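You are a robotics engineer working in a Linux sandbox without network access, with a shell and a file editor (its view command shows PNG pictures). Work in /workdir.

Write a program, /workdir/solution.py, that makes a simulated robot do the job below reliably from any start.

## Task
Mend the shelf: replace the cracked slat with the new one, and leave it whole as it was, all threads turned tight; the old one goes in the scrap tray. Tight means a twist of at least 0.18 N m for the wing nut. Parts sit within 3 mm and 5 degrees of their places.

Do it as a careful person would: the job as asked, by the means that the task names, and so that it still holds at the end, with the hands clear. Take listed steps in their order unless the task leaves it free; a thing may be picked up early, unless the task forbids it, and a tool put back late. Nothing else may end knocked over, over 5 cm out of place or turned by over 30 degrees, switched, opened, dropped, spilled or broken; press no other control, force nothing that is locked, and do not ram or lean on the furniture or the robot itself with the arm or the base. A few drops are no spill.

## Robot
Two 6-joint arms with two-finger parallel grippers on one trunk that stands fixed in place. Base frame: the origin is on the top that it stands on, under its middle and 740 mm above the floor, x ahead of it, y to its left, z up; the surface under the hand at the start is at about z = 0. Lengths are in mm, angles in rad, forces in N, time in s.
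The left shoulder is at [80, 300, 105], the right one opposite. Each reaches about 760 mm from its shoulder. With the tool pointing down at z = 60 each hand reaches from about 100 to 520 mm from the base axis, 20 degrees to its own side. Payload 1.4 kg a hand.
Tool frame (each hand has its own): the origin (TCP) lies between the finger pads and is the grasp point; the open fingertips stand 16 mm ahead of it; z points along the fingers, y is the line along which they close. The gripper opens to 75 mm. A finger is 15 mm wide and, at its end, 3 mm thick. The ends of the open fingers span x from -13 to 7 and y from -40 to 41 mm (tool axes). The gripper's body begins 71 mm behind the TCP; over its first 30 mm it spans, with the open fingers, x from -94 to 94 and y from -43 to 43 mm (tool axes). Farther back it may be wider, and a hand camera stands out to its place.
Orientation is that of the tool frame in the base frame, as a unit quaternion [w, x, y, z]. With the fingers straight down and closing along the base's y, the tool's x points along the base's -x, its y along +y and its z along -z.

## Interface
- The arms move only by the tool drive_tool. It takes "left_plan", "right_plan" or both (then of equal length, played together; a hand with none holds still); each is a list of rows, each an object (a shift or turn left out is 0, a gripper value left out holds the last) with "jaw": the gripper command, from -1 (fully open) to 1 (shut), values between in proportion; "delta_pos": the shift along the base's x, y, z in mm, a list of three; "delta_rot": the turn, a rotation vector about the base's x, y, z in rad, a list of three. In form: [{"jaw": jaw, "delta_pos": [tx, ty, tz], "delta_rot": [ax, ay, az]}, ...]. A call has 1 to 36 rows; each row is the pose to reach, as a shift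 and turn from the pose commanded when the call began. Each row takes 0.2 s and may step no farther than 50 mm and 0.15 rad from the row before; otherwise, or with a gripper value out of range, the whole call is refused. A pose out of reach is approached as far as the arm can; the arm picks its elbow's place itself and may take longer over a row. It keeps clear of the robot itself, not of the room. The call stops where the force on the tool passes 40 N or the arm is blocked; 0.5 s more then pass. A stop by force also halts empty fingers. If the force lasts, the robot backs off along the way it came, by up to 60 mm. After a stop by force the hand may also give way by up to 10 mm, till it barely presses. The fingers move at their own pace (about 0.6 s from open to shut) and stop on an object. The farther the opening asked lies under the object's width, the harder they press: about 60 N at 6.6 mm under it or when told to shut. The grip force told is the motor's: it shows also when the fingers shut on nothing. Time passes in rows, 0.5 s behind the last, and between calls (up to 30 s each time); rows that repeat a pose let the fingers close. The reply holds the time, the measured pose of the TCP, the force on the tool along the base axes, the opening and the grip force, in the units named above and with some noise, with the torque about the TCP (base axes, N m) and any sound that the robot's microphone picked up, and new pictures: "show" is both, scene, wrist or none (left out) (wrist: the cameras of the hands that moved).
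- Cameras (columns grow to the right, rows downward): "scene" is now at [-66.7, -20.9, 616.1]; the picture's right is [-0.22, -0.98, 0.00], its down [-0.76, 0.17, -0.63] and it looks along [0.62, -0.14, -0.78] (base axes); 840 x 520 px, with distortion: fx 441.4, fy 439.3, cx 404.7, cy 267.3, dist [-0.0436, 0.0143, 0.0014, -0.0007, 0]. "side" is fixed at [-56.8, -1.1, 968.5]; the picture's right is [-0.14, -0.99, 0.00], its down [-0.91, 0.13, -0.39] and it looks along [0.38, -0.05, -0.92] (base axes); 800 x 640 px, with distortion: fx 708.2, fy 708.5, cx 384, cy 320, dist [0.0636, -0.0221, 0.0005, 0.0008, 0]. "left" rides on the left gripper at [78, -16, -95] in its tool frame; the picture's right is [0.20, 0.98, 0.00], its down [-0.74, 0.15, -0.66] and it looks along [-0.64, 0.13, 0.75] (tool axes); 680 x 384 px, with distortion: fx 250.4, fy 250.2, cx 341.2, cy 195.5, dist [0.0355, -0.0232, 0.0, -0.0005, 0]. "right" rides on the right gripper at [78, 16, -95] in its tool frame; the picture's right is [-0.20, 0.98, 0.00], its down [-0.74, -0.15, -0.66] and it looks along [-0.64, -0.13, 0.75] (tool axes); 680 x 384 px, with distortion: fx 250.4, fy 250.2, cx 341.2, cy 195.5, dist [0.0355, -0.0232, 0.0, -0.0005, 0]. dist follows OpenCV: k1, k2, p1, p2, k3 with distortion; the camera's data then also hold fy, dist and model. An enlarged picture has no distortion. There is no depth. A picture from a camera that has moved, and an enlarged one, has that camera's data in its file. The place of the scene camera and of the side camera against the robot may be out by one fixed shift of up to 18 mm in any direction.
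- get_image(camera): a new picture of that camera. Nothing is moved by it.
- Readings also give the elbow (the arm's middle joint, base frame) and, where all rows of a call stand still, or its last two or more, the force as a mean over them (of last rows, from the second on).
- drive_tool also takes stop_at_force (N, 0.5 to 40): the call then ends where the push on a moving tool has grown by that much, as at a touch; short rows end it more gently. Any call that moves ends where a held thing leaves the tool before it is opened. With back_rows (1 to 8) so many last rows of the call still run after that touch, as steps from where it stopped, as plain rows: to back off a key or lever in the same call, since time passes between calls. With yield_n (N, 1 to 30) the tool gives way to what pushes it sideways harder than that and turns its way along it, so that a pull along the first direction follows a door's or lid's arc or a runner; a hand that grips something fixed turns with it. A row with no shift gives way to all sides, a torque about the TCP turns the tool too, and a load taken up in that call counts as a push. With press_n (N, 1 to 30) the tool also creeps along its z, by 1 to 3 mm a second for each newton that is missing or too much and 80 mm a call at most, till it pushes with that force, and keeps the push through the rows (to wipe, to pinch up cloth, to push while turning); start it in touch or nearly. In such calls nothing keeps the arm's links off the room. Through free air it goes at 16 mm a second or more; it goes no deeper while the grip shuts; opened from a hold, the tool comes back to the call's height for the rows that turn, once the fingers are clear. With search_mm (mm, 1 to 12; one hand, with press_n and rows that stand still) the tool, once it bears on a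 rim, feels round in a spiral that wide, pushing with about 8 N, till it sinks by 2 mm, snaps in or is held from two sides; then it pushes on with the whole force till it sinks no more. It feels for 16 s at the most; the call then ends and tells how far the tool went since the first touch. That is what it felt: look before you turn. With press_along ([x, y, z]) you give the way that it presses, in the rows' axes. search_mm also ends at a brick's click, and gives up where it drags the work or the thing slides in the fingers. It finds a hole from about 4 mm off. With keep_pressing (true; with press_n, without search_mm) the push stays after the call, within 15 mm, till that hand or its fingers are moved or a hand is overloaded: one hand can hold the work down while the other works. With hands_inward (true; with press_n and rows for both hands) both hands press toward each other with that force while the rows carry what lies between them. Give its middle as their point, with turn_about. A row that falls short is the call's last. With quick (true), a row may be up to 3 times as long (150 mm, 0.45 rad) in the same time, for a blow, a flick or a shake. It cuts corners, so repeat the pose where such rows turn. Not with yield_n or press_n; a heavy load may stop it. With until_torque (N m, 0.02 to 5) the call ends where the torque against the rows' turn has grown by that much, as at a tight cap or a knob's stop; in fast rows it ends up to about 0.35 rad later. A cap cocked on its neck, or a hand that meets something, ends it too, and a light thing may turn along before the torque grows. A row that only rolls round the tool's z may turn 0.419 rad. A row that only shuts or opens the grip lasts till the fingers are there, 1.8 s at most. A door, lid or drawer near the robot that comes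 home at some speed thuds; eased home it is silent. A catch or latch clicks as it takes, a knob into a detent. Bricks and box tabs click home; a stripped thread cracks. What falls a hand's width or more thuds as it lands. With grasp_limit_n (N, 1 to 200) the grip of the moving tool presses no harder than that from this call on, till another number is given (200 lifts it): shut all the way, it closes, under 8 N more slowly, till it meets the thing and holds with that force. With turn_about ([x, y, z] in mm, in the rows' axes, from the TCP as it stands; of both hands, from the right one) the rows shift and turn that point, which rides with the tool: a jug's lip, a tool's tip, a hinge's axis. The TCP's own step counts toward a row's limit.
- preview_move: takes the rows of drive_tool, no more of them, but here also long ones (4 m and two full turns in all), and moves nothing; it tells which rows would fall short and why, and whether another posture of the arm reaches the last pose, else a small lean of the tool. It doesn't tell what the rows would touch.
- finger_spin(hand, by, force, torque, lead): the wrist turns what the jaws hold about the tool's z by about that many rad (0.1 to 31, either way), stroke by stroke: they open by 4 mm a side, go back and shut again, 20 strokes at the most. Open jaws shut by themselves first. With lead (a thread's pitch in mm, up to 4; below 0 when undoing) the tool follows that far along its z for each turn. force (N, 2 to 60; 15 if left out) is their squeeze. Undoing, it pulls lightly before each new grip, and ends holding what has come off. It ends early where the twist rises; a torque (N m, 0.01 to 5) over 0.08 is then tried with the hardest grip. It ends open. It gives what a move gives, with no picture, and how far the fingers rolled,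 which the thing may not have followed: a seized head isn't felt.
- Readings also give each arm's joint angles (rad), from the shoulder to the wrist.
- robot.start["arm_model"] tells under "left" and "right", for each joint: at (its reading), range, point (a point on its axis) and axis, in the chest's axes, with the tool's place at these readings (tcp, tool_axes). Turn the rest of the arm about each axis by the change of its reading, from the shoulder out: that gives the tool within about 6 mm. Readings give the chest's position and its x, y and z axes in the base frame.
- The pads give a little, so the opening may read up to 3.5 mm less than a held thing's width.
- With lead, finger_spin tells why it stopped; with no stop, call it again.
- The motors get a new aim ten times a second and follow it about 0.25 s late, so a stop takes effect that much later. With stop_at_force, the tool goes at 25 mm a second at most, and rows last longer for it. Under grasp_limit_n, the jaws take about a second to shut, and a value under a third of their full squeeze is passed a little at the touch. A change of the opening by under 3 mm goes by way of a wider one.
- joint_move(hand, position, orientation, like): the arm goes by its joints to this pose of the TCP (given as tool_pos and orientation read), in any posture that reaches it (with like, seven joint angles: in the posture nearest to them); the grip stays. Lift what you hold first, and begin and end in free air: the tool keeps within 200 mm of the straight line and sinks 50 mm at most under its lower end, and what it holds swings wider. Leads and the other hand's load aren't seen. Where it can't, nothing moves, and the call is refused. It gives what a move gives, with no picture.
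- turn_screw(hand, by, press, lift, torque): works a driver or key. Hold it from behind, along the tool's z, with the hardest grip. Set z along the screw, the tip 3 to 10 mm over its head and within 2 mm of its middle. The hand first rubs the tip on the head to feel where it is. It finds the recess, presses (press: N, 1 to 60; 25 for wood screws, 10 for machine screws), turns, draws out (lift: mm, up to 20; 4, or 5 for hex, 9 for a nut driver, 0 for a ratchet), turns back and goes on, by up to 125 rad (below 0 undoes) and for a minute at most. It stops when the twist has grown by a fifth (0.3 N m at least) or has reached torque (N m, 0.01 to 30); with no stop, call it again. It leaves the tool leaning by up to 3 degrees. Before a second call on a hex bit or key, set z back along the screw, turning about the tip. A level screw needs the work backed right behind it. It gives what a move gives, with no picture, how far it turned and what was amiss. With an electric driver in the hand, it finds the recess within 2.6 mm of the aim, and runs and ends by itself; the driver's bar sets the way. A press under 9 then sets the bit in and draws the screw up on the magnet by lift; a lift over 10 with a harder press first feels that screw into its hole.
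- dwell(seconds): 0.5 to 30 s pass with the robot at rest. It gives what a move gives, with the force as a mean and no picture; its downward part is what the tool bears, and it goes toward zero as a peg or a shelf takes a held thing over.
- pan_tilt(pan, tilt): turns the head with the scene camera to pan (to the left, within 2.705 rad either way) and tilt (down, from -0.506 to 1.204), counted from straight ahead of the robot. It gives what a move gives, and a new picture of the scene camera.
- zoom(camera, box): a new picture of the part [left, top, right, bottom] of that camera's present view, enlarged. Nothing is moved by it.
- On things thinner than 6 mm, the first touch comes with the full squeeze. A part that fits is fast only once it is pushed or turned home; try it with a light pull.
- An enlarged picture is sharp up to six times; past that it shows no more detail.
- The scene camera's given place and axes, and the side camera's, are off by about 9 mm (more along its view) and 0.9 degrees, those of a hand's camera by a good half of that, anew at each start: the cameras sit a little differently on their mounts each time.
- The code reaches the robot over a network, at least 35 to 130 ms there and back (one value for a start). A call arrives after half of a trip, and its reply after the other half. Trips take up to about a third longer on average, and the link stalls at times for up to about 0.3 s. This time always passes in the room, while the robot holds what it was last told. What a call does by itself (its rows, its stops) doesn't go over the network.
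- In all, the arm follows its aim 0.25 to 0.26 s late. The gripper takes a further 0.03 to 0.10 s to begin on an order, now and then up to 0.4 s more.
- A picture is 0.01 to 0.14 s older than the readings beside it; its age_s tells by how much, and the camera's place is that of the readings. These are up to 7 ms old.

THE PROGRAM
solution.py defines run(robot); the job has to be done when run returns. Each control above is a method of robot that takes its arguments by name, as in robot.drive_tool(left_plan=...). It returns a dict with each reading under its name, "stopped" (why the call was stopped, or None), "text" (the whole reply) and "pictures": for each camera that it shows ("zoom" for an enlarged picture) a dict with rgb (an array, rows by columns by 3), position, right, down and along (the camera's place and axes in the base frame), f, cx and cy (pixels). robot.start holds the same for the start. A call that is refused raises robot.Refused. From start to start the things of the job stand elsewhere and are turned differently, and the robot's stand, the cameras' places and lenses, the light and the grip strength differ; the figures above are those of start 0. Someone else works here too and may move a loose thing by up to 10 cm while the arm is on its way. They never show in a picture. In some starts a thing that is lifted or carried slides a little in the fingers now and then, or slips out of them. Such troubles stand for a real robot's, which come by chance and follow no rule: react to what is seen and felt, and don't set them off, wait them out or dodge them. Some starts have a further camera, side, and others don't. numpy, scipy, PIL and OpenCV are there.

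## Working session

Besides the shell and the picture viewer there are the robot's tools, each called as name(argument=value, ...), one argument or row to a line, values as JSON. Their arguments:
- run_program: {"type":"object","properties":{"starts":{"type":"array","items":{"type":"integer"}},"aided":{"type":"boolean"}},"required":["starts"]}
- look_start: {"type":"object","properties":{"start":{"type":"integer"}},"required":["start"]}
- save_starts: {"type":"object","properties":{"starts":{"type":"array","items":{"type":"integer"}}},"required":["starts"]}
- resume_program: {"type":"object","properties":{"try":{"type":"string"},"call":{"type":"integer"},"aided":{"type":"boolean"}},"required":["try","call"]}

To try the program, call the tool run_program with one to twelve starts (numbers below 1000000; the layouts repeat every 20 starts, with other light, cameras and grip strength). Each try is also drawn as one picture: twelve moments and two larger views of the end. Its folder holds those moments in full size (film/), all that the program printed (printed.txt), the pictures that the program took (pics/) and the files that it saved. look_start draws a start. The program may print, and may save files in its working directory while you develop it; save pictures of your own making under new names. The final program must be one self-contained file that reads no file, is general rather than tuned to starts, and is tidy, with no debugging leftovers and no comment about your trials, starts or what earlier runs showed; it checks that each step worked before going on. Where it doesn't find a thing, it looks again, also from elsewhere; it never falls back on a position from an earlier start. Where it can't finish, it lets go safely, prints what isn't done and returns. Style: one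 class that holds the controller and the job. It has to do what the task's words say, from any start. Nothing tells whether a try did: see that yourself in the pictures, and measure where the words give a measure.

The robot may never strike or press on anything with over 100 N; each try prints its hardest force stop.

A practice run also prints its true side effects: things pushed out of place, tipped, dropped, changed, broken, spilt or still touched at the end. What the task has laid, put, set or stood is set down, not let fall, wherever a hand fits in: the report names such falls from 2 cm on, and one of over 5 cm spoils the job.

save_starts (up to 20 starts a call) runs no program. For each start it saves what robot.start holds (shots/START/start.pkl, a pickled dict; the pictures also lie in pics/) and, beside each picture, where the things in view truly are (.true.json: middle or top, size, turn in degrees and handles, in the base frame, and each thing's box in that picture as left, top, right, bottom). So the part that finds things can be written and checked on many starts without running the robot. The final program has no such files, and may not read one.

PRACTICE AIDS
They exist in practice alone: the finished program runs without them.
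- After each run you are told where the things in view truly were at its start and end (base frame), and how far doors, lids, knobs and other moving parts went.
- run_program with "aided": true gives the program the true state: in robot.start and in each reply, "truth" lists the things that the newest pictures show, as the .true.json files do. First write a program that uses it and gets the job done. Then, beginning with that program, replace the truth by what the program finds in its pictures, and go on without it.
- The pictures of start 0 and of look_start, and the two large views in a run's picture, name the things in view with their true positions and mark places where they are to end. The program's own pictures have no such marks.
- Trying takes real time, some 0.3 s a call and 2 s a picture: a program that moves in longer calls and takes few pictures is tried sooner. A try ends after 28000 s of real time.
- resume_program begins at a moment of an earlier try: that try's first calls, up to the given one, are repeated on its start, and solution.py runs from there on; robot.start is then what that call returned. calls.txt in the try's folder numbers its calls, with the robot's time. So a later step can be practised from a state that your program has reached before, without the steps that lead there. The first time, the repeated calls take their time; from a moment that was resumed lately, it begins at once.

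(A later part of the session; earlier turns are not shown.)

```bash
cd /workdir && wc -l src/*.py && cat src/b_ctrl.py
```

```text
  506 src/a_geom.py
  291 src/b_ctrl.py
  258 src/c_look.py
  370 src/d_handle.py
  146 src/e_nut.py
  154 src/f_job.py
 1725 total


# ---------------------------------------------------------------- the controller and the job

DOWN = np.diag([-1.0, 1.0, -1.0])
OPEN, WING_GAP, SLACK, PAD = 75.0, 58.0, 15.0, 12.0
TIGHT, ATTEMPTS, LEAST_ROOM, SNAGS, SHORT = 0.18, 8, 0.07, 10, "fell short"
STATIONS = [(-60, 60, 135, -30), (0, 40, 115, -95), (-60, 0, 105, 10), (-40, 130, 135, -60), (-100, 30, 125, -10), (0, -30, 115, -70)]
LEANS, TIPPING_LEANS = np.radians([10, 15, 20, 25, 30]), np.radians([-27, -18, -9, 0, 12, 24, 35])
JOINTS, LEVERS = [0, 1, 3, 4, 5, 6], np.array([1, 1, 1, 100, 100, 100])
ROCKING = np.array([0.012, 0.009, -0.009, -0.012, -0.012, 0.012])
ERROR_SIGMA = np.r_[[0.03] * 6, 15, 15, 4, 0.01, 0.015, 0.02, 0.015, 0.01, 0.02, [1.0] * 3, [0.006] * 3]
PLAY_SIGMA = np.r_[0.7, 0.7, 0.5, [0.0025] * 3]


class Setback(Exception):
    """A step did not work."""


def hand_axes(yaw, lean):
    """The tool pointing down, leaning towards its camera about the line of closing, then turned by yaw."""
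    return rot_z(yaw) @ rot([0, -lean, 0]) @ DOWN


def holds(width, yaws, points):
    """Ways to grip a part across a width: the hand's yaw (degrees) and the place of its pads, on the part."""
    return [SimpleNamespace(width=width, yaw=np.radians(yaw), point=np.array(point, float)) for point in points for yaw in yaws]


def hand_at(point, yaw, lean):
    return pose(point, hand_axes(yaw, lean)) @ pose((0, 0, -PAD))


HUB_HOLDS, WING_HOLDS = holds(16, (67.5, -67.5, 112.5, -112.5), [(0, 0, 7)]), holds(41, (0, 180), [(0, 0, 14)])
HALF_TURNS, ANY_TURNS = np.radians([0, 180]), np.radians(np.arange(0, 360, 45))
ON_SIDE = rot([0, np.pi / 2, 0])

# A part counts as seen when a share of its edges shows: "likely" where it is expected, "sure" elsewhere.
# A small part may have tumbled: then it lies in one of its "tumbles", and its "side_holds" serve to grip it.
KINDS = {
    "slat": dict(shape=SLAT, small=False, likely=0.38, sure=0.56, turns=HALF_TURNS,
                 holds=holds(44, (0, 180), [(x, 0, 7) for x in (0, -35, 35, -70, 70)])),
    "batten": dict(shape=BATTEN, small=False, likely=0.38, sure=0.58, turns=HALF_TURNS,
                   holds=holds(28, (90, -90), [(0, y, 8) for y in (0, -35, 35, -80, 80)])),
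    "collar": dict(shape=COLLAR, small=True, likely=0.45, sure=0.72, turns=ANY_TURNS,
                   holds=holds(23.5, range(0, 360, 45), [(0, 0, 5.3)]), tumbles=[ON_SIDE],
                   side_holds=holds(23.5, (0, 180), [(0, 0, 4)]) + holds(8, (90, -90), [(0, 0, 4)])),
    "wing nut": dict(shape=NUT, small=True, likely=0.62, sure=0.72, turns=ANY_TURNS, holds=HUB_HOLDS,
                     tumbles=[ON_SIDE @ rot_z(roll) for roll in (-0.33, 0, 0.33)] + [rot([0, 2.165, 0])],
                     side_holds=holds(40, (0, 180), [(0, 0, 15)]) + holds(13, (90, -90), [(0, 0, 6)])),
    "scrap tray": dict(shape=TRAY, small=False, sure=0.33)}


def new_part(name, home):
    return sized_body(where=pose(home), name=name, home=pose(home), seated=False, trapped=False,
                      trail=[], failed_holds=[], **KINDS[name])


def tumbled(part):
    return part.small and tilt_of(part.pose) > 0.6


def squared(part, grip):
    """A part's pose in the hand as the pads leave it: centred between them and, if it is long, flat against them."""
    if not part.small:
        across = grip[:3, part.size[:2].argmin()]
        grip = pivoted(grip, np.array([0, 0, PAD]), np.cross(across, (0, np.sign(across[1]), 0)))
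    return pose((0, -apply(grip, (0, 0, part.size[2] / 2))[1], 0)) @ grip


def berth(on, offset, rim=0.0, slack=15.0, snug=False):
    """Where a part is to lie: its pose on another thing, the height of what it must clear, and how exactly."""
    return SimpleNamespace(on=on, offset=offset, rim=rim, slack=slack, snug=snug)


class ShelfMender:
    def __init__(self, robot):
        self.robot, self.readings = robot, dict(robot.start)
        self.base, self.head = pose(), pose()
        self.frame, self.table = sized_body(FRAME, pose()), body(TABLE, pose())
        self.slats = [new_part("slat", (0, y, POCKET_Z)) for y in SLAT_YS]
        self.battens = [new_part("batten", (s * STUD_X, 0, RAIL_Z)) for s in SIDES]
        self.collars = [new_part("collar", (s * STUD_X, 0, BATTEN_Z)) for s in SIDES]
        self.nuts = [new_part("wing nut", (s * STUD_X, 0, COLLAR_Z)) for s in SIDES]
        self.parts = self.slats + self.battens + self.collars + self.nuts
        for part in self.slats + self.battens + self.collars:
            part.seated = True
        self.arms = [self.make_arm(name) for name in ("right", "left")]
        self.working = self.arms[0]
        self.old_slat = self.new_slat = self.tray = self.scrap = None
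        self.fixtures, self.bookings = [], []

    # ------------------------------------------------------------ kinematics

    def make_arm(self, name):
        model = self.readings["arm_model"][name]
        chest = np.array(self.readings["chest position"])
        points, axes = np.array(model["point"])[JOINTS] + chest, np.array(model["axis"])[JOINTS]
        tool = pose(model["tcp"] + chest, np.transpose(model["tool_axes"]))
        wrist = points[5] + axes[5] * ((points[4] - points[5]) @ axes[5])
        arm = SimpleNamespace(
            name=name, foot=np.r_[points[0, :2], points[1, 2]], wrist=apply(inv(tool), wrist),
            links=[norm((points[1] - points[0])[:2]), *norm(np.diff([*points[1:4], wrist], axis=0), axis=1)],
            signs=np.sign(axes[range(6), [2, 1, 1, 1, 0, 2]]), errors=np.zeros(len(ERROR_SIGMA) + 6),
            doubt=np.diag(np.r_[ERROR_SIGMA, PLAY_SIGMA] ** 2), held=None, grip=None, first_grip=None, gap=OPEN, ready=False)
        ends = arm.signs[:, None] * (np.array(model["range"])[JOINTS] - np.array(model["at"])[JOINTS, None])
        arm.limits = np.sort(self.posture(arm, tool).angles[:, None] + ends, axis=1)
        arm.aim = arm.last_look = arm.rest = self.reading(arm)
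        arm.lens = view_of(self.readings["pictures"][name])
        arm.mount = inv(arm.aim) @ arm.lens.pose
        return arm

    def posture(self, arm, reading):
        """The joint angles, joint places and Jacobian that go with a tool pose as the motors read it."""
        tool = inv(self.base) @ reading
        offset, upper, fore, drop = arm.links
        wrist = apply(tool, arm.wrist) - arm.foot
        swing = np.arctan2(wrist[1], wrist[0])
        pitch, sway, roll = Rotation.from_matrix(rot_z(-swing) @ tool[:3, :3] @ DOWN).as_euler("YXZ")
        wrist = np.array([norm(wrist[:2]), 0, wrist[2]])
        knuckle = wrist + drop * np.array([np.sin(pitch), 0, np.cos(pitch)])
        span = np.hypot(knuckle[0] - offset, knuckle[2])
        bend = np.arccos(np.clip((span ** 2 - upper ** 2 - fore ** 2) / (2 * upper * fore), -1, 1))
        raising = np.arctan2(knuckle[0] - offset, knuckle[2]) - np.arctan2(fore * np.sin(bend), upper + fore * np.cos(bend))
        elbow = (offset + upper * np.sin(raising), 0, upper * np.cos(raising))
        plane = self.base @ pose(arm.foot, rot_z(swing))
        places = apply(plane, [(0, 0, 0), (offset, 0, 0), elbow, knuckle, wrist, wrist])
        axes = np.array([(0, 0, 1), *[(0, 1, 0)] * 3, (np.cos(pitch), 0, -np.sin(pitch))]) @ plane[:3, :3].T
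        axes = np.vstack([axes, -reading[:3, 2]])
        return SimpleNamespace(angles=np.array([swing, raising, bend, pitch - raising - bend, sway, roll]), places=places,
                               axes=axes, jacobian=np.c_[np.cross(axes, reading[:3, 3] - places), axes].T)

    def room(self, arm, target):
        """The least margin (rad) of the joints to their ends, the elbow to straight or the wall, and the hand to the robot."""
        reading = self.reading_for(arm, target, 1)
        posture, hand = self.posture(arm, reading), apply(inv(self.base) @ reading, [(0, 0, PAD), arm.mount[:3, 3], (-44, 0, -90)])
        to_foot = norm(hand - np.clip(hand, arm.foot * (1, 1, 0), arm.foot), axis=1) - (90, 97, 143)
        to_post = norm(hand[:, :2], axis=1) - (98, 48, 0)
        return min(*(posture.angles - arm.limits[:, 0]), *(arm.limits[:, 1] - posture.angles), 0.5 * (posture.angles[2] - 0.25),
                   (posture.places[2, 1] - RIGHT_Y) / arm.links[1], *to_foot / 100, *to_post / 100)

    def error_terms(self, arm, reading):
        """How joint offsets, the stand's place, sag, the tool's seat and play each move the tool."""
        posture, tool = self.posture(arm, reading), reading[:3, 3]
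        stand = np.r_[np.cross(np.eye(3), tool - posture.places[0]).T, np.eye(3)]
        moments = np.cross(apply(reading, (-40, 0, -110)) - posture.places, (0, 0, -1))
        sag = posture.jacobian * (moments * posture.axes).sum(1) / 250
        return np.c_[posture.jacobian, np.eye(6)[:, :3], stand, sag[:, [1, 2, 4]], np.kron(np.eye(2), reading[:3, :3]), np.eye(6)]

    def reading(self, arm):
        w, x, y, z = self.readings[arm.name + "_orientation"]
        return self.base @ pose(self.readings[arm.name + "_tool_pos"], Rotation.from_quat([x, y, z, w]).as_matrix())

    def corrected(self, arm, reading):
        return nudged(reading, self.error_terms(arm, reading) @ arm.errors)

    def tool(self, arm):
        """Where the tool truly is, as far as is known."""
        return self.corrected(arm, self.reading(arm))

    def aimed(self, arm):
        """Where the tool would truly come to rest if nothing held it."""
        return self.corrected(arm, arm.aim)

    def reading_for(self, arm, target, rounds=3):
        reading = target
        for _ in range(rounds):
            reading = nudged(target, -self.error_terms(arm, reading) @ arm.errors)
        return reading

    def opening(self, arm):
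        return self.readings[arm.name + "_finger_gap"]

    def torque(self, arm):
        """The torque against a clockwise turn about the vertical."""
        return self.readings[arm.name + "_wrist_torque"][2]

    # ------------------------------------------------------------ moving

    def send(self, arm, aims, gap=None, **options):
        """Plays poses, given as the motors should read them, as rows.  Returns why the robot stopped, if it did."""
        arm.gap = arm.gap if gap is None else gap
        jaw = float(np.clip(1 - 2 * arm.gap / OPEN, -1, 1))
        for first in range(0, len(aims), 36):
            batch = aims[first:first + 36]
            steps = [step_between(arm.aim, aim).reshape(2, 3) @ self.base[:3, :3] for aim in batch]
            plan = [{"jaw": jaw, "delta_pos": shift.tolist(), "delta_rot": turn.tolist()} for shift, turn in steps]
            self.readings.update(self.robot.drive_tool(**{arm.name + "_plan": plan}, **options))
            short = "short" in self.readings["text"] or norm(step_between(batch[-1], self.reading(arm)) * LEVERS) > 35
            stopped = self.readings["stopped"] or (SHORT if short else None)
            arm.aim = self.reading(arm) if stopped else batch[-1]
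            if arm.held is not None:
                self.follow_held(arm, stopped or "")
            if stopped:
                return stopped
        return None

    def follow_held(self, arm, stopped):
        """Keeps the held part's pose up with the hand, and checks that it is still there."""
        part = arm.held
        part.trail, part.pose = [part.pose], self.tool(arm) @ arm.grip
        if "left the tool" in stopped or self.opening(arm) < arm.width - 3:
            arm.held = None
            raise Setback(f"the {part.name} slipped out of the fingers")

    def path(self, arm, targets, pace=30.0, turning=0.14):
        """Rows that lead through true tool poses in straight lines."""
        aims = [arm.aim]
        for target in targets:
            start = aims[-1]
            step = step_between(start, self.reading_for(arm, target))
            count = int(max(norm(step[:3]) / pace, norm(step[3:]) / turning)) + 1
            aims += [nudged(start, step * (k + 1) / count) for k in range(count)]
        return aims[1:]

    def shiver(self, arm, aim):
        """Rows that rock every joint less and less, so that friction leaves it where it is aimed."""
        swing = self.posture(arm, aim).jacobian @ ROCKING
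        return [nudged(aim, swing * share) for share in (1, -1, 0.85, -0.8, 0.7, -0.6, 0.5, -0.4, 0.2, 0)]

    def settle(self, arm, targets=(), pace=30.0, **options):
        """Moves through the targets and lets the joints come to rest free of friction."""
        aims = self.path(arm, targets, pace) or [arm.aim]
        return self.send(arm, aims + self.shiver(arm, aims[-1]), **options)

    def reach(self, arm, target, tolerance=1.6, pace=30.0, **options):
        """Brings the tool to a pose in free air."""
        for _ in range(3):
            stopped = self.settle(arm, self.swing(arm, self.aimed(arm), target), pace, **options)
            arm.aim = nudged(arm.aim, 0.7 * step_between(arm.aim, self.reading(arm)))
            miss = step_between(self.tool(arm), target)
            if stopped or max(norm(miss[:3]), 100 * norm(miss[3:])) < tolerance:
                break
        return stopped

    def eased(self, arm, target, least=0.04):
        """The pose with the tool leaning and turning towards the arm's foot as little as the joints allow."""
        bearing = self.bearing(arm, target[:3, 3])
        way = np.sign(wrap(bearing - yaw_of(target[:3, :3] @ DOWN)))
        turns = sorted(product([0], np.arange(-14, 7) * 0.05, way * np.arange(7) * 0.1), key=norm)
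        options = (nudged(target, np.r_[0, 0, 0, rot_z(bearing) @ turn]) for turn in turns)
        return next((option for option in options if self.room(arm, option) > least), target)

    def outside(self, arm, target):
        """The pose moved out from the arm's foot and from the head's post, if it is too near to pass them."""
        for centre, radius in ((arm.foot, 195), ((0, 0, 0), 135)):
            offset = (target[:3, 3] - apply(self.base, centre)) * (1, 1, 0)
            target = pose(unit(offset) * max(0, radius - norm(offset))) @ target
        return target

    def bearing(self, arm, point):
        x, y, _ = point - apply(self.base, arm.foot)
        return np.arctan2(y, x)

    def turn_between(self, arm, start, end):
        """The change of yaw from one tool pose to another, the way round that the wrist allows."""
        bearings = [self.bearing(arm, tool[:3, 3]) for tool in (start, end)]
        first, last = (bearing + wrap(yaw_of(tool[:3, :3] @ DOWN) - bearing) for bearing, tool in zip(bearings, (start, end)))
        return last - first

    def swing(self, arm, start, end):
        """Poses on the way from one tool pose to another."""
        spin = np.r_[0, 0, 0, 0, 0, self.turn_between(arm, start, end)]
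        rest = step_between(start, nudged(end, -spin))
        count = int(max(norm(rest[:3]) / 56, (abs(spin[5]) + norm(rest[3:])) / 0.26)) + 1
        return [nudged(nudged(start, rest * share), spin * share) for share in np.arange(1, count + 1) / count]

    def route(self, arm, target, height):
        """Poses that lead up, across and down.  On a long way the hand keeps clear of what stands behind the shelf."""
        stops = start, end = [raised(tool, max(0, height - tool[2, 3])) for tool in (self.aimed(arm), target)]
        if norm(step_between(start, end) * (1, 1, 0, 50, 50, 50)) > 80:
            stops[1:1] = [pose((min(0, -15 - tool[0, 3]), np.clip(other[1, 3] - tool[1, 3], -40, 40), 0)) @ tool
                          for tool, other in ((start, end), (end, start))]
        between = [self.outside(arm, tool) for a, b in zip(stops, stops[1:]) for tool in self.swing(arm, a, b)]
        return [self.eased(arm, start), *(self.eased(arm, tool, 0.1) for tool in between[:-1]), self.eased(arm, end), self.eased(arm, target)]

    def travel(self, arm, target, height=112.0, **options):
        """Goes over everything on the table to a pose; if something stops the arm, it tries again, higher."""
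        for _ in range(3):
            stopped = self.settle(arm, self.route(arm, target, height), **options)
            arm.aim = self.reading(arm)
            if not stopped or norm(step_between(self.tool(arm), target) * LEVERS) < 20:
                return
            height += 30 * (stopped != SHORT)
        raise Setback(f"the {arm.name} arm is blocked")

    def ease(self, arm, targets):
        """Moves slowly, the joints rocking so that friction does not pull the tool off its line."""
        aims = self.path(arm, targets, 2.0, 0.1)
        rocked = [self.shiver(arm, aim)[4 + k % 2] for k, aim in enumerate(aims[::-1])][::-1]
        return self.send(arm, rocked + self.shiver(arm, aims[-1])[5:])
```

```bash
cd /workdir && cat src/d_handle.py
```

```text
    # ------------------------------------------------------------ choosing arms, grips and places

    @staticmethod
    def aloft(part, where):
        """The pose raised so far that the part clears the studs."""
        return raised(where, STUD_Z + (8 if part.small else 19) - underside(part, where))

    def leeway(self, arm, part, where, hand):
        """The arm's least room when it holds a part, with the hand placed so on it, at a pose and above it."""
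        idle = next(other for other in self.arms if other is not arm)
        if norm(where[:2, 3] - idle.rest[:2, 3]) < 220 or norm(where[:2, 3] - apply(self.base, idle.foot)[:2]) < 220:
            return -1.0
        return min(self.room(arm, level @ hand) for level in (self.aloft(part, where), where))

    def snags(self, part, tool, gap):
        """How many points of the hand, at a pose, would be in something other than the part."""
        pieces = self.finger_bodies(tool, gap) + [body(PALM + HOUSING, tool)]
        points = np.vstack([apply(thing.pose, piece.points[::4]) for thing in pieces for piece in thing.shape])
        return (self.clearance(points, part) < -2.5).sum()

    def handiest(self, arm, part, goal, hand, least=LEAST_ROOM):
        """The cost and pose of the best way round to lay a part, held so, at a goal."""
        options = [(np.inf, goal)]
        for turn in part.turns:
            end = nudged(goal, np.r_[0, 0, 0, 0, 0, turn])
            room = self.leeway(arm, part, end, hand)
            if room > least and self.snags(part, end @ hand, 2 * min(part.size[:2]) + SLACK) < SNAGS:
                options.append(((0.03 if part.small else 0.3) * (turn != 0) - 0.1 * room, end))
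                if turn == 0:
                    break
        return min(options, key=lambda option: option[0])

    def plan_move(self, part, start, goal, arms=None, leans=(*LEANS, 0, *-LEANS[::2])):
        """The handiest arm and grip that take a part from one pose to another, or None."""
        plans = []
        for arm, hold in product(arms or self.arms, part.holds):
            for lean in leans:
                hand = hand_at(hold.point, hold.yaw, lean)
                room = self.leeway(arm, part, start, hand)
                snags = self.snags(part, start @ hand, hold.width + SLACK) if room > LEAST_ROOM else SNAGS
                cost = self.handiest(arm, part, goal, hand)[0] if snags < SNAGS else np.inf
                if cost < np.inf:
                    cost += (lean if lean > 0 else 0.6 - lean) + 0.007 * norm(hold.point[:2])
                    cost += 0.05 * snags + 0.03 * (arm is not self.working) - 0.2 * room
                    cost += 0.15 * sum(hold is failed for failed in part.failed_holds)
                    plans.append(SimpleNamespace(cost=cost, arm=arm, hand=hand, hold=hold))
                    break
        return min(plans, key=lambda plan: plan.cost, default=None)

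    def plan_return(self, part, start):
        """The arm and grip that take a part from a pose back to its place, or None."""
        if part.shape is NUT:
            return self.plan_move(part, start, start, [part.plan.arm], [part.plan.lean])
        return self.plan_move(part, start, part.home)

    def side_grips(self, part):
        """The arms and grips that can take a tumbled part, the fingertips down on what it lies on."""
        heading = np.arctan2(part.pose[1, 2], part.pose[0, 2])
        for hold, lean in product(part.side_holds, TIPPING_LEANS):
            point = apply(part.pose, hold.point)
            depth = (point[2] - underside(part, part.pose) - 3.5 - 2 * abs(lean)) / np.cos(lean)
            hand = inv(part.pose) @ hand_at(point, heading + hold.yaw, lean) @ pose((0, 0, depth))
            if self.snags(part, part.pose @ hand, hold.width + SLACK) < SNAGS / 2:
                for arm in self.arms:
                    if self.leeway(arm, part, part.pose, hand) > LEAST_ROOM:
                        yield SimpleNamespace(arm=arm, hand=hand, hold=hold)

    def plan_righting(self, part):
        """The grip and the free place with which a tumbled part is stood as nearly upright as can be."""
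        options = [(plan, pose(axes=hand_axes(0, lean) @ plan.hand[:3, :3].T)) for plan in self.side_grips(part) for lean in TIPPING_LEANS]
        spots = list(islice(self.free_spots(part, part.pose[:3, 3], 40), 8))
        for plan, attitude in sorted(options, key=lambda option: tilt_of(option[1]) + 0.05 * (option[0].arm is not self.working)):
            for spot in spots:
                goal = raised(spot @ attitude, -underside(part, attitude))
                if self.handiest(plan.arm, part, goal, plan.hand)[0] < np.inf:
                    return plan, berth(self.table, goal)
        raise Setback(f"the {part.name} lies where it cannot be gripped")

    def spacing(self, part, where):
        """How far a part at a pose is from the nearest other thing on the table."""
        others = [thing for thing in [self.frame] + self.parts + self.fixtures if thing is not part]
        return distance_to(others + [booking for booking in self.bookings if booking.part is not part], apply(where, part.points))

    def free_spots(self, part, near, margin=20):
        """Poses for a part on the table, a margin clear of everything; first those near a point and not under an arm."""
        points = np.array(list(product(range(-290, 61, 25), range(-425, 426, 25), [0])))
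        cramped = sum(np.maximum(200 - norm((points - apply(self.base, arm.foot))[:, :2], axis=1), 0) for arm in self.arms)
        order = np.argsort(norm(points - near, axis=1) + 4 * cramped)
        for point, yaw in product(points[order], np.radians([0] if part.small else [0, 90, 30, -30, 60, -60])):
            spot = pose(point, rot_z(yaw))
            if apply(inv(self.base) @ spot, part.points)[:, 0].min() > 50 and self.spacing(part, spot) > margin:
                yield spot

    def return_cost(self, part, start):
        """How awkward it is to take a part back from a pose, whichever way a nut's wings may point."""
        plans = [self.plan_return(part, start @ pose(axes=rot_z(turn))) for turn in ((0, np.pi / 2) if part.shape is NUT else (0,))]
        return max(plan.cost if plan else np.inf for plan in plans)

    def parking(self, part):
        """Free spots from which one arm can take a part back to its place; the roomy and handy ones first."""
        for margin, cost in ((35 if part.small else 20, self.return_cost(part, part.home) + 0.07), (20, np.inf)):
            spots = self.free_spots(part, np.array([-200, 0, 0]), margin)
            yield from (spot for spot in spots if self.return_cost(part, spot) < cost)

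    def plan_stage(self, part, place):
        """The grip for a part and where to lay it: in its place or, if that takes two moves, at a stop on the way."""
        if tumbled(part):
            return self.plan_righting(part)
        goal = self.goal_of(place)
        plan = self.plan_move(part, part.pose, goal)
        if plan:
            return plan, place
        if self.plan_move(part, part.pose, part.pose):
            for spot in self.free_spots(part, (part.pose[:3, 3] + goal[:3, 3]) / 2):
                plan = self.plan_move(part, part.pose, spot)
                if plan and self.plan_move(part, spot, goal):
                    return plan, berth(self.table, spot)
        raise Setback(f"the {part.name} is out of reach")

    def withdraw(self, but=None):
        """Takes the arms to their places of rest beside the shelf."""
        for arm in self.arms:
            if arm is not but and norm(step_between(self.tool(arm), arm.rest)[:3]) > 50:
                self.travel(arm, arm.rest, gap=OPEN)

    def engage(self, arm):
        """Gives the shelf over to one arm."""
        self.withdraw(but=arm)
        self.working = arm
        if not arm.ready:
            self.prepare(arm)

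    def prepare(self, arm):
        """Learns where a hand and its camera truly are, from its fingers and from views of the shelf."""
        side, calibrated, arm.views = np.sign(arm.foot[1]), self.calibrate_camera(arm), []
        for x, y, z, yaw in STATIONS:
            self.travel(arm, hand_at((x, y * side, z), np.radians(yaw * side), LEANS[0]), gap=OPEN)
            calibrated = calibrated or self.calibrate_camera(arm)
            if calibrated:
                arm.views += [view for view in [self.look(arm)] if view.placed]
            if len(arm.views) == 3:
                arm.ready = True
                return
        raise Setback(f"the {arm.name} hand's camera does not show the shelf")

    # ------------------------------------------------------------ handling parts

    def grasp(self, arm, part, width):
        """Shuts the fingers on a part and notes how it lies in the hand."""
        self.send(arm, [arm.aim] * 4, gap=0)
        if abs(self.opening(arm) + 1 - width) > 3.5:
            raise Setback(f"the fingers missed the {part.name}")
        arm.held, arm.width, part.seated = part, self.opening(arm), False
        arm.grip = arm.first_grip = squared(part, inv(self.tool(arm)) @ part.pose)

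    def let_go(self, arm):
        """Opens the fingers a little and rises clear."""
        arm.held = None
        self.send(arm, [arm.aim] * 3, gap=arm.gap or self.opening(arm) + SLACK)
        self.settle(arm, [self.eased(arm, raised(self.aimed(arm), 25))], pace=8)

    def lifts(self, arm, height):
        """Pulls gently, and tells whether the held part rose from the shelf.  If not, the pull is taken back."""
        start, errors, doubt = self.tool(arm), arm.errors, arm.doubt
        self.ease(arm, [raised(start, height)])
        if self.tool(arm)[2, 3] > start[2, 3] + 0.37 * height:
            self.look(arm)
        if self.tool(arm)[2, 3] > start[2, 3] + 0.37 * height:
            return True
        arm.errors, arm.doubt = errors, doubt
        self.ease(arm, [start])
        return False

    def confirm(self, arm, part, play):
        """Notes how a part lies that is about to be gripped.  A loose one may have been moved, so it has to show."""
        prior = spread((play, play, 0.1 + 0.1 * play), (0.2, 0.2, play))
        if not self.locate(arm, part, prior, loose=not part.seated) and not part.seated:
            raise Setback(f"the {part.name} is not where it was")

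    def pick(self, part, plan):
        """Looks at a part from above and from between the fingers, grips it and lifts it a little."""
        arm = plan.arm
        part.failed_holds.append(plan.hold)
        self.engage(arm)
        self.travel(arm, raised(part.pose @ plan.hand, 45), gap=plan.hold.width + SLACK)
        self.confirm(arm, part, 1.0 if part.seated else 2.0)
        if self.room(arm, part.pose @ plan.hand) < 0 or self.snags(part, part.pose @ plan.hand, arm.gap) > 2 * SNAGS:
            raise Setback(f"the {part.name} needs another grip")
        self.reach(arm, raised(part.pose @ plan.hand, 18), 2.5)
        self.ease(arm, [part.pose @ plan.hand])
        self.confirm(arm, part, 1.0)
        if norm(step_between(self.tool(arm), part.pose @ plan.hand)[:3]) > 1.6:
            self.reach(arm, part.pose @ plan.hand)
        self.grasp(arm, part, plan.hold.width)
        if not self.lifts(arm, 14):
            arm.held = None
            raise Setback(f"the {part.name} sticks")
        part.failed_holds.clear()

    def see_grip(self, arm):
        """Finds how the held part now lies in the hand."""
        arm.grip, axes = squared(arm.held, arm.grip), self.tool(arm)[:3, :3]
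        self.locate(arm, arm.held, spread((1.0, 0.2, 0.6), (0.4, 1.2, 0.4), axes), spread((5, 0.5, 3), (0.5, 6, 1), axes))
        arm.grip = inv(self.tool(arm)) @ arm.held.pose

    def carrying_pose(self, arm):
        return self.aloft(arm.held, arm.held.pose) @ inv(arm.grip)

    def hoist(self, arm):
        self.send(arm, self.path(arm, [self.eased(arm, self.carrying_pose(arm))], 6))
        self.see_grip(arm)

    def carry(self, arm, goal):
        """Carries the held part to above a goal, high enough however it hangs in the fingers."""
        self.travel(arm, self.aloft(arm.held, goal) @ inv(arm.grip), self.carrying_pose(arm)[2, 3])
        self.see_grip(arm)

    @staticmethod
    def check_grip(arm):
        if norm(step_between(arm.first_grip, arm.grip)[3:]) > 0.12:
            raise Setback(f"the {arm.held.name} has turned in the fingers")

    def jiggle(self, arm, where, size):
        """Rubs the held part round a pose, so that it slips over a rim that it rests on."""
        turn = 0 if arm.held.small else 0.008
        phases = np.linspace(0, 4 * np.pi, 25)[1:]
        steps = [size * np.sin(a / 4) ** 0.5 * np.array([np.cos(a), np.sin(a), 0, 0, 0, turn * np.sin(2.5 * a)]) for a in phases]
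        aims = self.path(arm, [nudged(where, step) @ inv(arm.grip) for step in steps])
        self.send(arm, aims + self.shiver(arm, aims[-1])[3:])

    def drift(self, arm, goal):
        """The level shift and turn that would bring the held part over the goal.  A tipped slat belongs towards its low end."""
        self.see_grip(arm)
        step, slope = step_between(arm.held.pose, goal) * (1, 1, 0, 0, 0, 1), arm.held.pose[0, 2]
        if arm.held.shape is SLAT and abs(slope) > 0.025:
            step[0] = 5 * np.sign(slope)
        return step

    def insert(self, arm, goal):
        """Lowers the held part into a snug place, steering and jiggling it where it catches."""
        part, bias, sizes = arm.held, np.zeros(6), [9, 7, 5, 8, 6, 4, 6, 4, 3]
        height, most = part.pose[2, 3] - goal[2, 3], np.array([12 if part.shape is SLAT else 5, 5, 0, 0, 0, 0.03])
        while True:
            wanted = -5 if height < 4 else height - 9
            self.ease(arm, [nudged(raised(goal, wanted), bias) @ inv(arm.grip)])
            height = part.pose[2, 3] - goal[2, 3]
            if height < (3 if wanted == -5 else 1.5):
                return
            if height < max(wanted + 5, 3):
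                bias = np.zeros(6)
            elif sizes:
                bias = np.clip(bias + 0.8 * self.drift(arm, goal), -most, most)
                self.jiggle(arm, nudged(raised(goal, height - 6), bias), sizes.pop())
                height = part.pose[2, 3] - goal[2, 3]
            else:
                raise Setback(f"the {part.name} does not go in")

    def touch_down(self, arm, goal):
        """Lowers the held part until it rests on something, and takes most of the push off."""
        part = arm.held
        for wanted in np.arange(part.pose[2, 3] - goal[2, 3] - 9, -32, -7):
            self.ease(arm, [raised(goal, wanted) @ inv(arm.grip)])
            if part.pose[2, 3] - goal[2, 3] > wanted + 4.5:
                break
        if part.pose[2, 3] - goal[2, 3] > 14:
            raise Setback(f"the {part.name} does not go down")
        self.send(arm, [raised(arm.aim, max(0, self.reading(arm)[2, 3] - arm.aim[2, 3] - 2))])

    @staticmethod
    def goal_of(place):
        return levelled(place.on.pose) @ place.offset

    def goal_in_grip(self, arm, place):
        """The pose in which the held part, as it now lies in the hand, can be laid in a place."""
        if place.snug:
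            self.check_grip(arm)
        for least in (LEAST_ROOM, 0.02):
            cost, goal = self.handiest(arm, arm.held, self.goal_of(place), inv(arm.grip), least)
            if cost < np.inf:
                return goal
        raise Setback(f"the {arm.held.name} cannot reach its place in this grip")

    def place(self, arm, place):
        """Lays the held part in a place and lets it go."""
        part = arm.held
        self.hoist(arm)
        self.carry(arm, self.goal_in_grip(arm, place))
        if place.on is self.tray:
            if not self.spot(arm, self.tray, self.tray.pose):
                raise Setback("the scrap tray is not where it was")
            self.carry(arm, self.goal_in_grip(arm, place))
        goal = self.goal_in_grip(arm, place)
        above = raised(goal, max(place.rim - goal[2, 3], 0) + 4)
        self.reach(arm, raised(above, 6) @ inv(arm.grip), np.inf, pace=15)
        if place.snug:
            self.see_grip(arm)
            self.check_grip(arm)
            self.reach(arm, above @ inv(arm.grip), 1.2, pace=12)
            self.insert(arm, goal)
        else:
            self.touch_down(arm, goal)
        self.let_go(arm)
        if not self.locate(arm, part, spread((1.5, 1.5, 0.6), (0.4, 0.4, 1.5))):
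            raise Setback(f"the {part.name} does not lie as it was laid")

    def empty_hand(self):
        """Lays down what the working hand still holds, on a free spot near by, and rises clear."""
        arm, part, tried = self.working, self.working.held, []
        for spot in self.free_spots(part, part.pose[:3, 3]) if part else ():
            if arm.held is None or len(tried) == 3:
                break
            if all(norm(spot[:3, 3] - other) > 80 for other in tried) and self.handiest(arm, part, spot, inv(arm.grip))[0] < np.inf:
                tried.append(spot[:3, 3])
                try:
                    if underside(part, part.pose) < STUD_Z and not self.lifts(arm, 12):
                        break
                    return self.place(arm, berth(self.table, spot))
                except Setback as setback:
                    print(f"While freeing the hand: {setback}.")
        if arm.held is not None:
            self.ease(arm, [raised(self.tool(arm), -max(0, self.clearance(apply(part.pose, part.points), part).min()))])
        return self.let_go(arm)

    def move(self, part, place):
        """Takes a part one stage towards a place and tells whether that went well.  If not, it finds the part again."""
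        plan, stage = (None, place) if self.working.held else self.plan_stage(part, place)
        try:
            if plan:
                self.pick(part, plan)
            self.place(self.working, stage)
            laid = True
        except Setback as setback:
            print(f"Looking again: {setback}.")
            laid = part.seated = False
            self.empty_hand()
            self.search(part)
        if stage.on is self.tray:
            self.search(self.tray)
        return laid

    def lies_in(self, part, place, play=8.0):
        """Whether a part lies in a place, level and at the right height within the play."""
        miss = inv(self.goal_of(place)) @ part.pose
        turn = 0 if part.small else abs(wrap(yaw_of(miss), np.pi))
        level = abs(miss[2, 3]) < play and tilt_of(miss) < min(0.09, (play + 1) / max(part.size))
        return level and norm(miss[:2, 3]) < place.slack and turn * max(part.size) < place.slack + 1

    def bring(self, part, place):
        """Moves a part until it lies in a place.  A snug fit has to be both felt and seen or, after three tries, either."""
        for attempt in range(ATTEMPTS):
            signs = self.move(part, place), self.lies_in(part, place, 3.2)
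            if self.lies_in(part, place) and (not place.snug or all(signs) or (attempt > 2 and any(signs))):
                return
        raise Setback(f"the {part.name} does not get to its place")

    def is_parked(self, part):
        """Whether a part stands on the open table, ready to be taken back to its place."""
        standing = part is not self.working.held and part.pose[2, 3] < 7 and tilt_of(part.pose) < (0.25 if part.small else 0.06)
        return standing and self.spacing(part, part.pose) > 10 and self.plan_return(part, part.pose) is not None

    def set_aside(self, part):
        """Parks a part on the table, unless it is parked already; each try goes to another spot."""
        spots = islice(self.parking(part), ATTEMPTS)
        while not self.is_parked(part):
            spot = next(spots, None)
            if spot is None:
                raise Setback(f"the {part.name} cannot be laid aside")
            self.move(part, berth(self.table, spot))
        self.bookings = [booking for booking in self.bookings if booking.part is not part]
```

```bash
cd /workdir && cat src/c_look.py
```

```text
    # ------------------------------------------------------------ looking

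    @staticmethod
    def finger_bodies(tool, gap):
        return [body(FINGERS[s], tool @ pose((0, s * gap / 2, 0))) for s in SIDES]

    def hand_bodies(self, arm):
        return self.finger_bodies(self.tool(arm), self.opening(arm)) + [body(PALM, self.tool(arm))]

    def arm_bodies(self, arm):
        joints = self.posture(arm, self.reading(arm)).places[:5]
        return [body(LINK, pose(point)) for a, b in zip(joints, joints[1:]) for point in np.linspace(a, b, 6)]

    def landmarks(self):
        return [self.frame] + [part for part in self.parts if part.seated]

    def scenery(self, subjects):
        return [thing for thing in [self.frame, self.table] + self.parts if all(thing is not subject for subject in subjects)]

    def bystanders(self, subjects):
        """Everything but the subjects: what may hide them or show behind them."""
        return self.scenery(subjects) + [piece for arm in self.arms for piece in self.hand_bodies(arm)]

    def clearance(self, points, part):
        """How high points are over whatever, other than the part, lies under them."""
        return cast(ZENITH, unit(points - ZENITH), self.scenery([part]) + self.fixtures)[0] - norm(points - ZENITH, axis=1)

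    def hand_picture(self, arm, point=None, enlarged=1.0):
        """A new view of a hand's camera, truly placed, enlarged round a point."""
        lens = arm.lens
        lens.pose = self.tool(arm) @ arm.mount
        if enlarged == 1.0:
            view = view_of(self.robot.get_image(camera=arm.name)["pictures"][arm.name])
        else:
            half = lens.size / enlarged / 2
            middle = np.clip(project(lens, point), half, lens.size - half)
            box = [int(edge) for edge in np.r_[middle - half, middle + half].round()]
            view = view_of(self.robot.zoom(camera=arm.name, box=box)["pictures"]["zoom"])
        view.pose = lens.pose
        return view

    def overviews(self):
        """New views of the table from the head, turned this way and that, and from the side camera if there is one."""
        for pan in (0.0, -0.45, 0.45):
            yield view_of(self.robot.pan_tilt(pan=pan, tilt=0.95)["pictures"]["scene"])
        if "side" in self.robot.start["pictures"]:
            yield view_of(self.robot.get_image(camera="side")["pictures"]["side"])

    def calibrate_camera(self, arm):
        """Finds how the hand's camera truly sits, from the outline of the open fingers."""
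        tool = self.tool(arm)
        view = self.hand_picture(arm, apply(tool, (0, 0, -15)), 1.6)
        fingers = [body(finger.shape[:3], finger.pose) for finger in self.finger_bodies(tool, self.opening(arm))]
        fit = best_fit(view, fingers, [], tool[:3, 3], spread(8, (0.6, 0.3, 0.6), tool[:3, :3]), True)
        if fit.share > 0.55:
            arm.mount = inv(nudged(tool, fit.step)) @ view.pose
        return fit.share > 0.55

    def look(self, arm, point=None, enlarged=1.0):
        """Takes a picture with the hand's camera and learns from the shelf in it where the hand truly is."""
        reading = self.reading(arm)
        travel = step_between(arm.last_look, reading)
        memory = 0.8 * np.exp(-norm(travel[:3]) / 100 - norm(travel[3:]))
        fading = np.r_[np.ones(len(ERROR_SIGMA)), np.full(6, memory)]
        arm.errors, arm.last_look = arm.errors * fading, reading
        arm.doubt = arm.doubt * np.outer(fading, fading) + np.diag(np.r_[0 * ERROR_SIGMA, PLAY_SIGMA] ** 2) * (1 - memory ** 2)
        view, terms = self.hand_picture(arm, point, enlarged), self.error_terms(arm, reading)
        prior, marks = terms @ arm.doubt @ terms.T, self.landmarks()
        arguments = view, marks, self.bystanders(marks), self.tool(arm)[:3, 3]
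        fit = best_fit(*arguments, prior + spread(0.5, 0.1), np.trace(prior[:3, :3]) > 9)
        if fit.share < 0.5:
            fit = max(fit, best_fit(*arguments, prior + spread(3, 0.7), True), key=lambda f: f.count)
        view.placed = fit.count > 60 and fit.share > (0.42 if fit.count < 250 else 0.3)
        if view.placed:
            information = inv(inv(fit.information + 1e-3 * inv(prior)) + spread(0.1, 0.05))
            arm.doubt = inv(inv(arm.doubt) + terms.T @ information @ terms)
            arm.errors = arm.errors - arm.doubt @ terms.T @ information @ fit.step
            view.pose = self.tool(arm) @ arm.mount
        view.doubt, view.hand = terms @ arm.doubt @ terms.T, self.hand_bodies(arm)
        if arm.held is not None:
            arm.held.pose = self.tool(arm) @ arm.grip
        return view

    def rival_fits(self, arm, view, part, wider):
        """Fits of a part farther from where it is thought to be; a held part may have swung between the pads."""
        others, tool = self.bystanders([part]), self.tool(arm)
        angles = np.arange(-0.8, 0.81, 0.1) if part is arm.held else ()
        swung = [pivoted(part.pose, apply(tool, (0, 0, PAD)), tool[:3, 1] * angle) for angle in angles]
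        fits = [fit_shape(view, part.shape, guess, others, 0.36 * wider) for guess in swung]
        return fits + [fit_shape(view, part.shape, part.pose, others, wider, True)]

    def outdoes(self, part, rival, fit):
        """Whether a rival fit is clearly better than a fit, possible and, for a long part at rest, truly another."""
        apart = norm(apply(rival.pose, part.points) - apply(fit.pose, part.points), axis=1).max()
        another = part.small or part is self.working.held or fit.share < part.likely or apart > 8.5
        better = rival.share > max(part.sure, fit.share + 0.15) and rival.count > max(20, 0.8 * fit.count)
        return better and another and not self.sunk(part, rival.pose)

    def locate(self, arm, part, prior, wider=None, loose=False):
        """Tells whether the hand's camera shows a part within the prior or, clearly better, near it; notes its pose."""
        point = apply(part.pose, (0, 0, 8))
        view = self.look(arm, point, 2.0 if part.small and distance_to([self.frame], [point]) == 0 else 1.0)
        if wider is None:
            prior, wider = prior + view.doubt, 25 * prior + view.doubt
        if part.small:
            view = self.hand_picture(arm, point, 3.5)
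        others = self.bystanders([part])
        fit = fit_shape(view, part.shape, part.pose, others, prior)
        if fit.share < 0.8:
            rivals = [rival for rival in self.rival_fits(arm, view, part, wider) if self.outdoes(part, rival, fit)]
            fit = max(rivals, key=lambda rival: rival.share, default=fit)
        if loose and not part.small:
            fit = fit_ends(view, part, fit, others, prior)
        found = fit.share > part.likely and fit.count > 20
        if found:
            part.pose = fit.pose
        return found

    # ------------------------------------------------------------ searching

    def fallen(self, part, where):
        """The pose in which a part comes to rest when it drops straight down; a long one tips on what lies under it."""
        if part.shape is NUT and norm(where[:2, 3] - part.home[:2, 3]) < 10 and tilt_of(where) < 0.6:
            return pose((*part.home[:2, 3], np.clip(where[2, 3], COLLAR_Z, THREAD_Z)), where[:3, :3])
        if part.small:
            return raised(where, -self.clearance(apply(where, part.points), part).min())
        level, sole = levelled(where), part.points[part.points[:, 2] < 0.1] * (1 - 3 / part.size)
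        rise, along, across = linprog((1, 0, 0), -np.c_[np.ones(len(sole)), sole[:, :2]], self.clearance(apply(level, sole), part),
                                      bounds=[(None, None), (-0.6, 0.6), (-0.6, 0.6)]).x
        return level @ pose((0, 0, rise), rot((across, -along, 0)))

    def sunk(self, part, where):
        """Whether a part is long and would, at a pose, run through something that stands on the table."""
        inner = np.maximum(apply(where, part.points * (1 - 5 / part.size)), (-np.inf, -np.inf, 0))
        return not part.small and np.mean(self.clearance(inner, part) < -6) > 0.05

    def surroundings(self):
        return self.fixtures + [link for arm in self.arms for link in self.arm_bodies(arm)]

    def on_table(self, view, part, region):
        """A score and a pose for the likeliest place of a flat part on the table."""
        others, yaws = self.bystanders([part, self.table]) + self.surroundings(), yaw_of(part.pose) + np.radians(np.arange(-90, 90, 6))
        return find_flat(view, [body(part.shape, pose())], part.size, region, yaws, others)

    def believable(self, view, part, fit):
        """Whether a fit surely shows a part: whole, lying on something, and not another known thing."""
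        twins = [other for other in self.parts if other is not part and other.shape is part.shape]
        return (fit.share > part.sure and fit.count > 20 and fit.pose[2, 3] < self.fallen(part, fit.pose)[2, 3] + 8
                and not self.sunk(part, fit.pose)
                and in_picture(view, project(view, apply(fit.pose, part.points))).mean() > (0.9 if part.small else 0.6)
                and all(norm(twin.pose[:2, 3] - fit.pose[:2, 3]) > 15 for twin in twins)
                and stands_out(view, body(part.shape, fit.pose), self.bystanders([part]), 0.5 if part.small else 0.12))

    def choose_pose(self, view, part, guesses, prior):
        """Tells whether a part shows near one of the guessed poses, the likeliest first; notes its pose."""
        others = self.bystanders([part])
        near = [fit_shape(view, part.shape, guess, others, prior) for guess in guesses]
        best = sorted(range(1, len(guesses)), key=lambda k: -near[k].share)[:5]
        fits = [fit_shape(view, part.shape, guesses[k], others, prior, True) for k in [0] + best] + ([] if part.small else near)
        for fit in sorted(fits, key=lambda option: 0.05 * tilt_of(option.pose) - option.share):
            if self.believable(view, part, fit):
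                part.pose = (fit if part.small else fit_ends(view, part, fit, others, prior)).pose
                return True
        return False

    def spot_long(self, view, part, place):
        """Tells whether a long part shows in its seat, on the table near a place, or on whatever lies at that place."""
        off_seat = norm(place[:2, 3] - part.home[:2, 3])
        if off_seat < 30:
            fit = fit_shape(view, part.shape, part.home, self.bystanders([part]), spread(0.5, 0.1))
            if fit.share > 0.7 and self.believable(view, part, fit):
                part.pose = fit.pose
                return True
        score, flat = self.on_table(view, part, (place[:2, 3], (240, 240)))
        if score > 0.5 and self.choose_pose(view, part, [flat], spread((7, 7, 0.3), (0.2, 0.2, 3)) + view.doubt):
            return True
        shifts = [(x, 0, 0) for x in (-75, -30, 30, 75)] + list(product((-8, 0, 8), (-7, 7), [0]))
        slid = [part.home @ pose(shift) for shift in shifts if part.shape is not BATTEN and off_seat < 110]
        return self.choose_pose(view, part, [self.fallen(part, guess) for guess in (place, flat, *slid)], spread((12, 12, 3), (4, 4, 7)))

    def spot_small(self, arm, view, part, place):
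        """Tells whether a small part shows, either way up, at a place or where the view has something unexplained."""
        eye, middle = view.pose[:3, 3], np.array([0, 0, 0.4 * part.size[2]])
        strange = strange_spots(view, self.bystanders([part]), 8)
        strange = strange[cast(eye, unit(strange - eye), self.surroundings())[2] < 0][:5]
        attitudes = [rot_z(yaw_of(place) + yaw) for yaw in np.radians(np.arange(0, 180 if part.shape is NUT else 1, 30))]
        attitudes += [rot_z(yaw) @ tumble for yaw in np.radians(np.arange(0, 360, 30)) for tumble in part.tumbles]
        for point in [apply(self.fallen(part, place), middle), *sorted(strange, key=lambda p: norm(p - place[:3, 3]))]:
            guesses = [self.fallen(part, pose(point, axes) @ pose(-middle)) for axes in attitudes]
            if self.choose_pose(self.hand_picture(arm, point, 3.5), part, guesses, spread((7, 7, 3), (4, 4, 12))):
                return True
        return False

    def spot_tray(self, view, tray, place):
        """Tells whether the tray's colour shows near a place; notes its pose if that is clear, or new."""
        score, flat = self.on_table(view, tray, (place[:2, 3], (260, 240)))
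        if score > (0.8 if norm(flat[:3, 3] - tray.pose[:3, 3]) < 18 else tray.sure):
            tray.pose = flat
        return score > tray.sure

    def spot(self, arm, part, place):
        """Tells whether a part shows anywhere near a place in the hand's view; notes its pose."""
        view = self.look(arm)
        if part.shape is TRAY:
            return self.spot_tray(view, part, place)
        return self.spot_small(arm, view, part, place) if part.small else self.spot_long(view, part, place)

    def likely_places(self, part):
        """Where to look for a part: where it last was, where the overviews show its like, then all over the table."""
        if any(part is known for known in self.parts):
            yield from part.trail + [part.pose]
        if not part.small:
            self.withdraw()
            for view in self.overviews():
                view.pose = self.head @ view.pose
                score, guess = self.on_table(view, part, ((-30, 0), (320, 560)))
                if score > 0.3:
                    yield guess
        points = sorted(product((30, -160), (0, -170, -340, 170, 340), [0]), key=lambda point: norm(point - part.pose[:3, 3]))
        yield from map(pose, points)

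    def hover_poses(self, arm, part, point, yaw):
        """Poses from which the hand's camera sees a part at a point, from three sides, clear of the fingers."""
        bearing, broadside = self.bearing(arm, point), yaw + np.pi / 2 * (part.size[0] > part.size[1])
        for heading in bearing + wrap(broadside - bearing + np.radians(np.roll([0, 60, -60], len(part.failed_holds) // 2)), np.pi):
            options = [pose(point, rot(rot_z(bearing) @ (0, -lean, 0)) @ hand_axes(heading, 0)) @ pose((0.42 * height - 40, 0, -height))
                       for height in ((104, 75) if part.small else (170, 135, 104, 75)) for lean in np.radians([0, 10, 20, 30, -15, -30])]
            yield from [tool for tool in options if self.room(arm, tool) > LEAST_ROOM][:1]

    def hover(self, part, place):
        """Tells whether a part shows from any side when a hand hovers over a place; notes its pose."""
        point = np.clip(place[:3, 3], (-260, -420, RAIL_Z), (BACK_X, 420, RAIL_Z))
        arm = min(self.arms, key=lambda a: norm(point - apply(self.base, a.foot)) - 60 * (a is self.working))
        for tool in self.hover_poses(arm, part, point, yaw_of(place)):
            self.engage(arm)
            self.travel(arm, tool, gap=OPEN)
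            if self.spot(arm, part, place):
                return True
        return False

    def search(self, part, places=None):
        """Finds a part by hovering over one likely place after another.  What shows far off is looked at again from above."""
        tried, last = [], part.pose
        for place in places or self.likely_places(part):
            if any(norm(place[:2, 3] - other) < 30 for other in tried):
                continue
            tried.append(place[:2, 3])
            for _ in range(3):
                if not self.hover(part, place):
                    break
                if norm(part.pose[:2, 3] - place[:2, 3]) < 45:
                    part.trail = []
                    return
                place, part.pose = part.pose, last
        if part.small and distance_to([self.frame], [last[:3, 3]]) == 0:
            part.pose = pose(np.clip(last[:3, 3], (-60, -120, 0), (60, 120, 0)))
        raise Setback(f"the {part.name} is not to be found")
```

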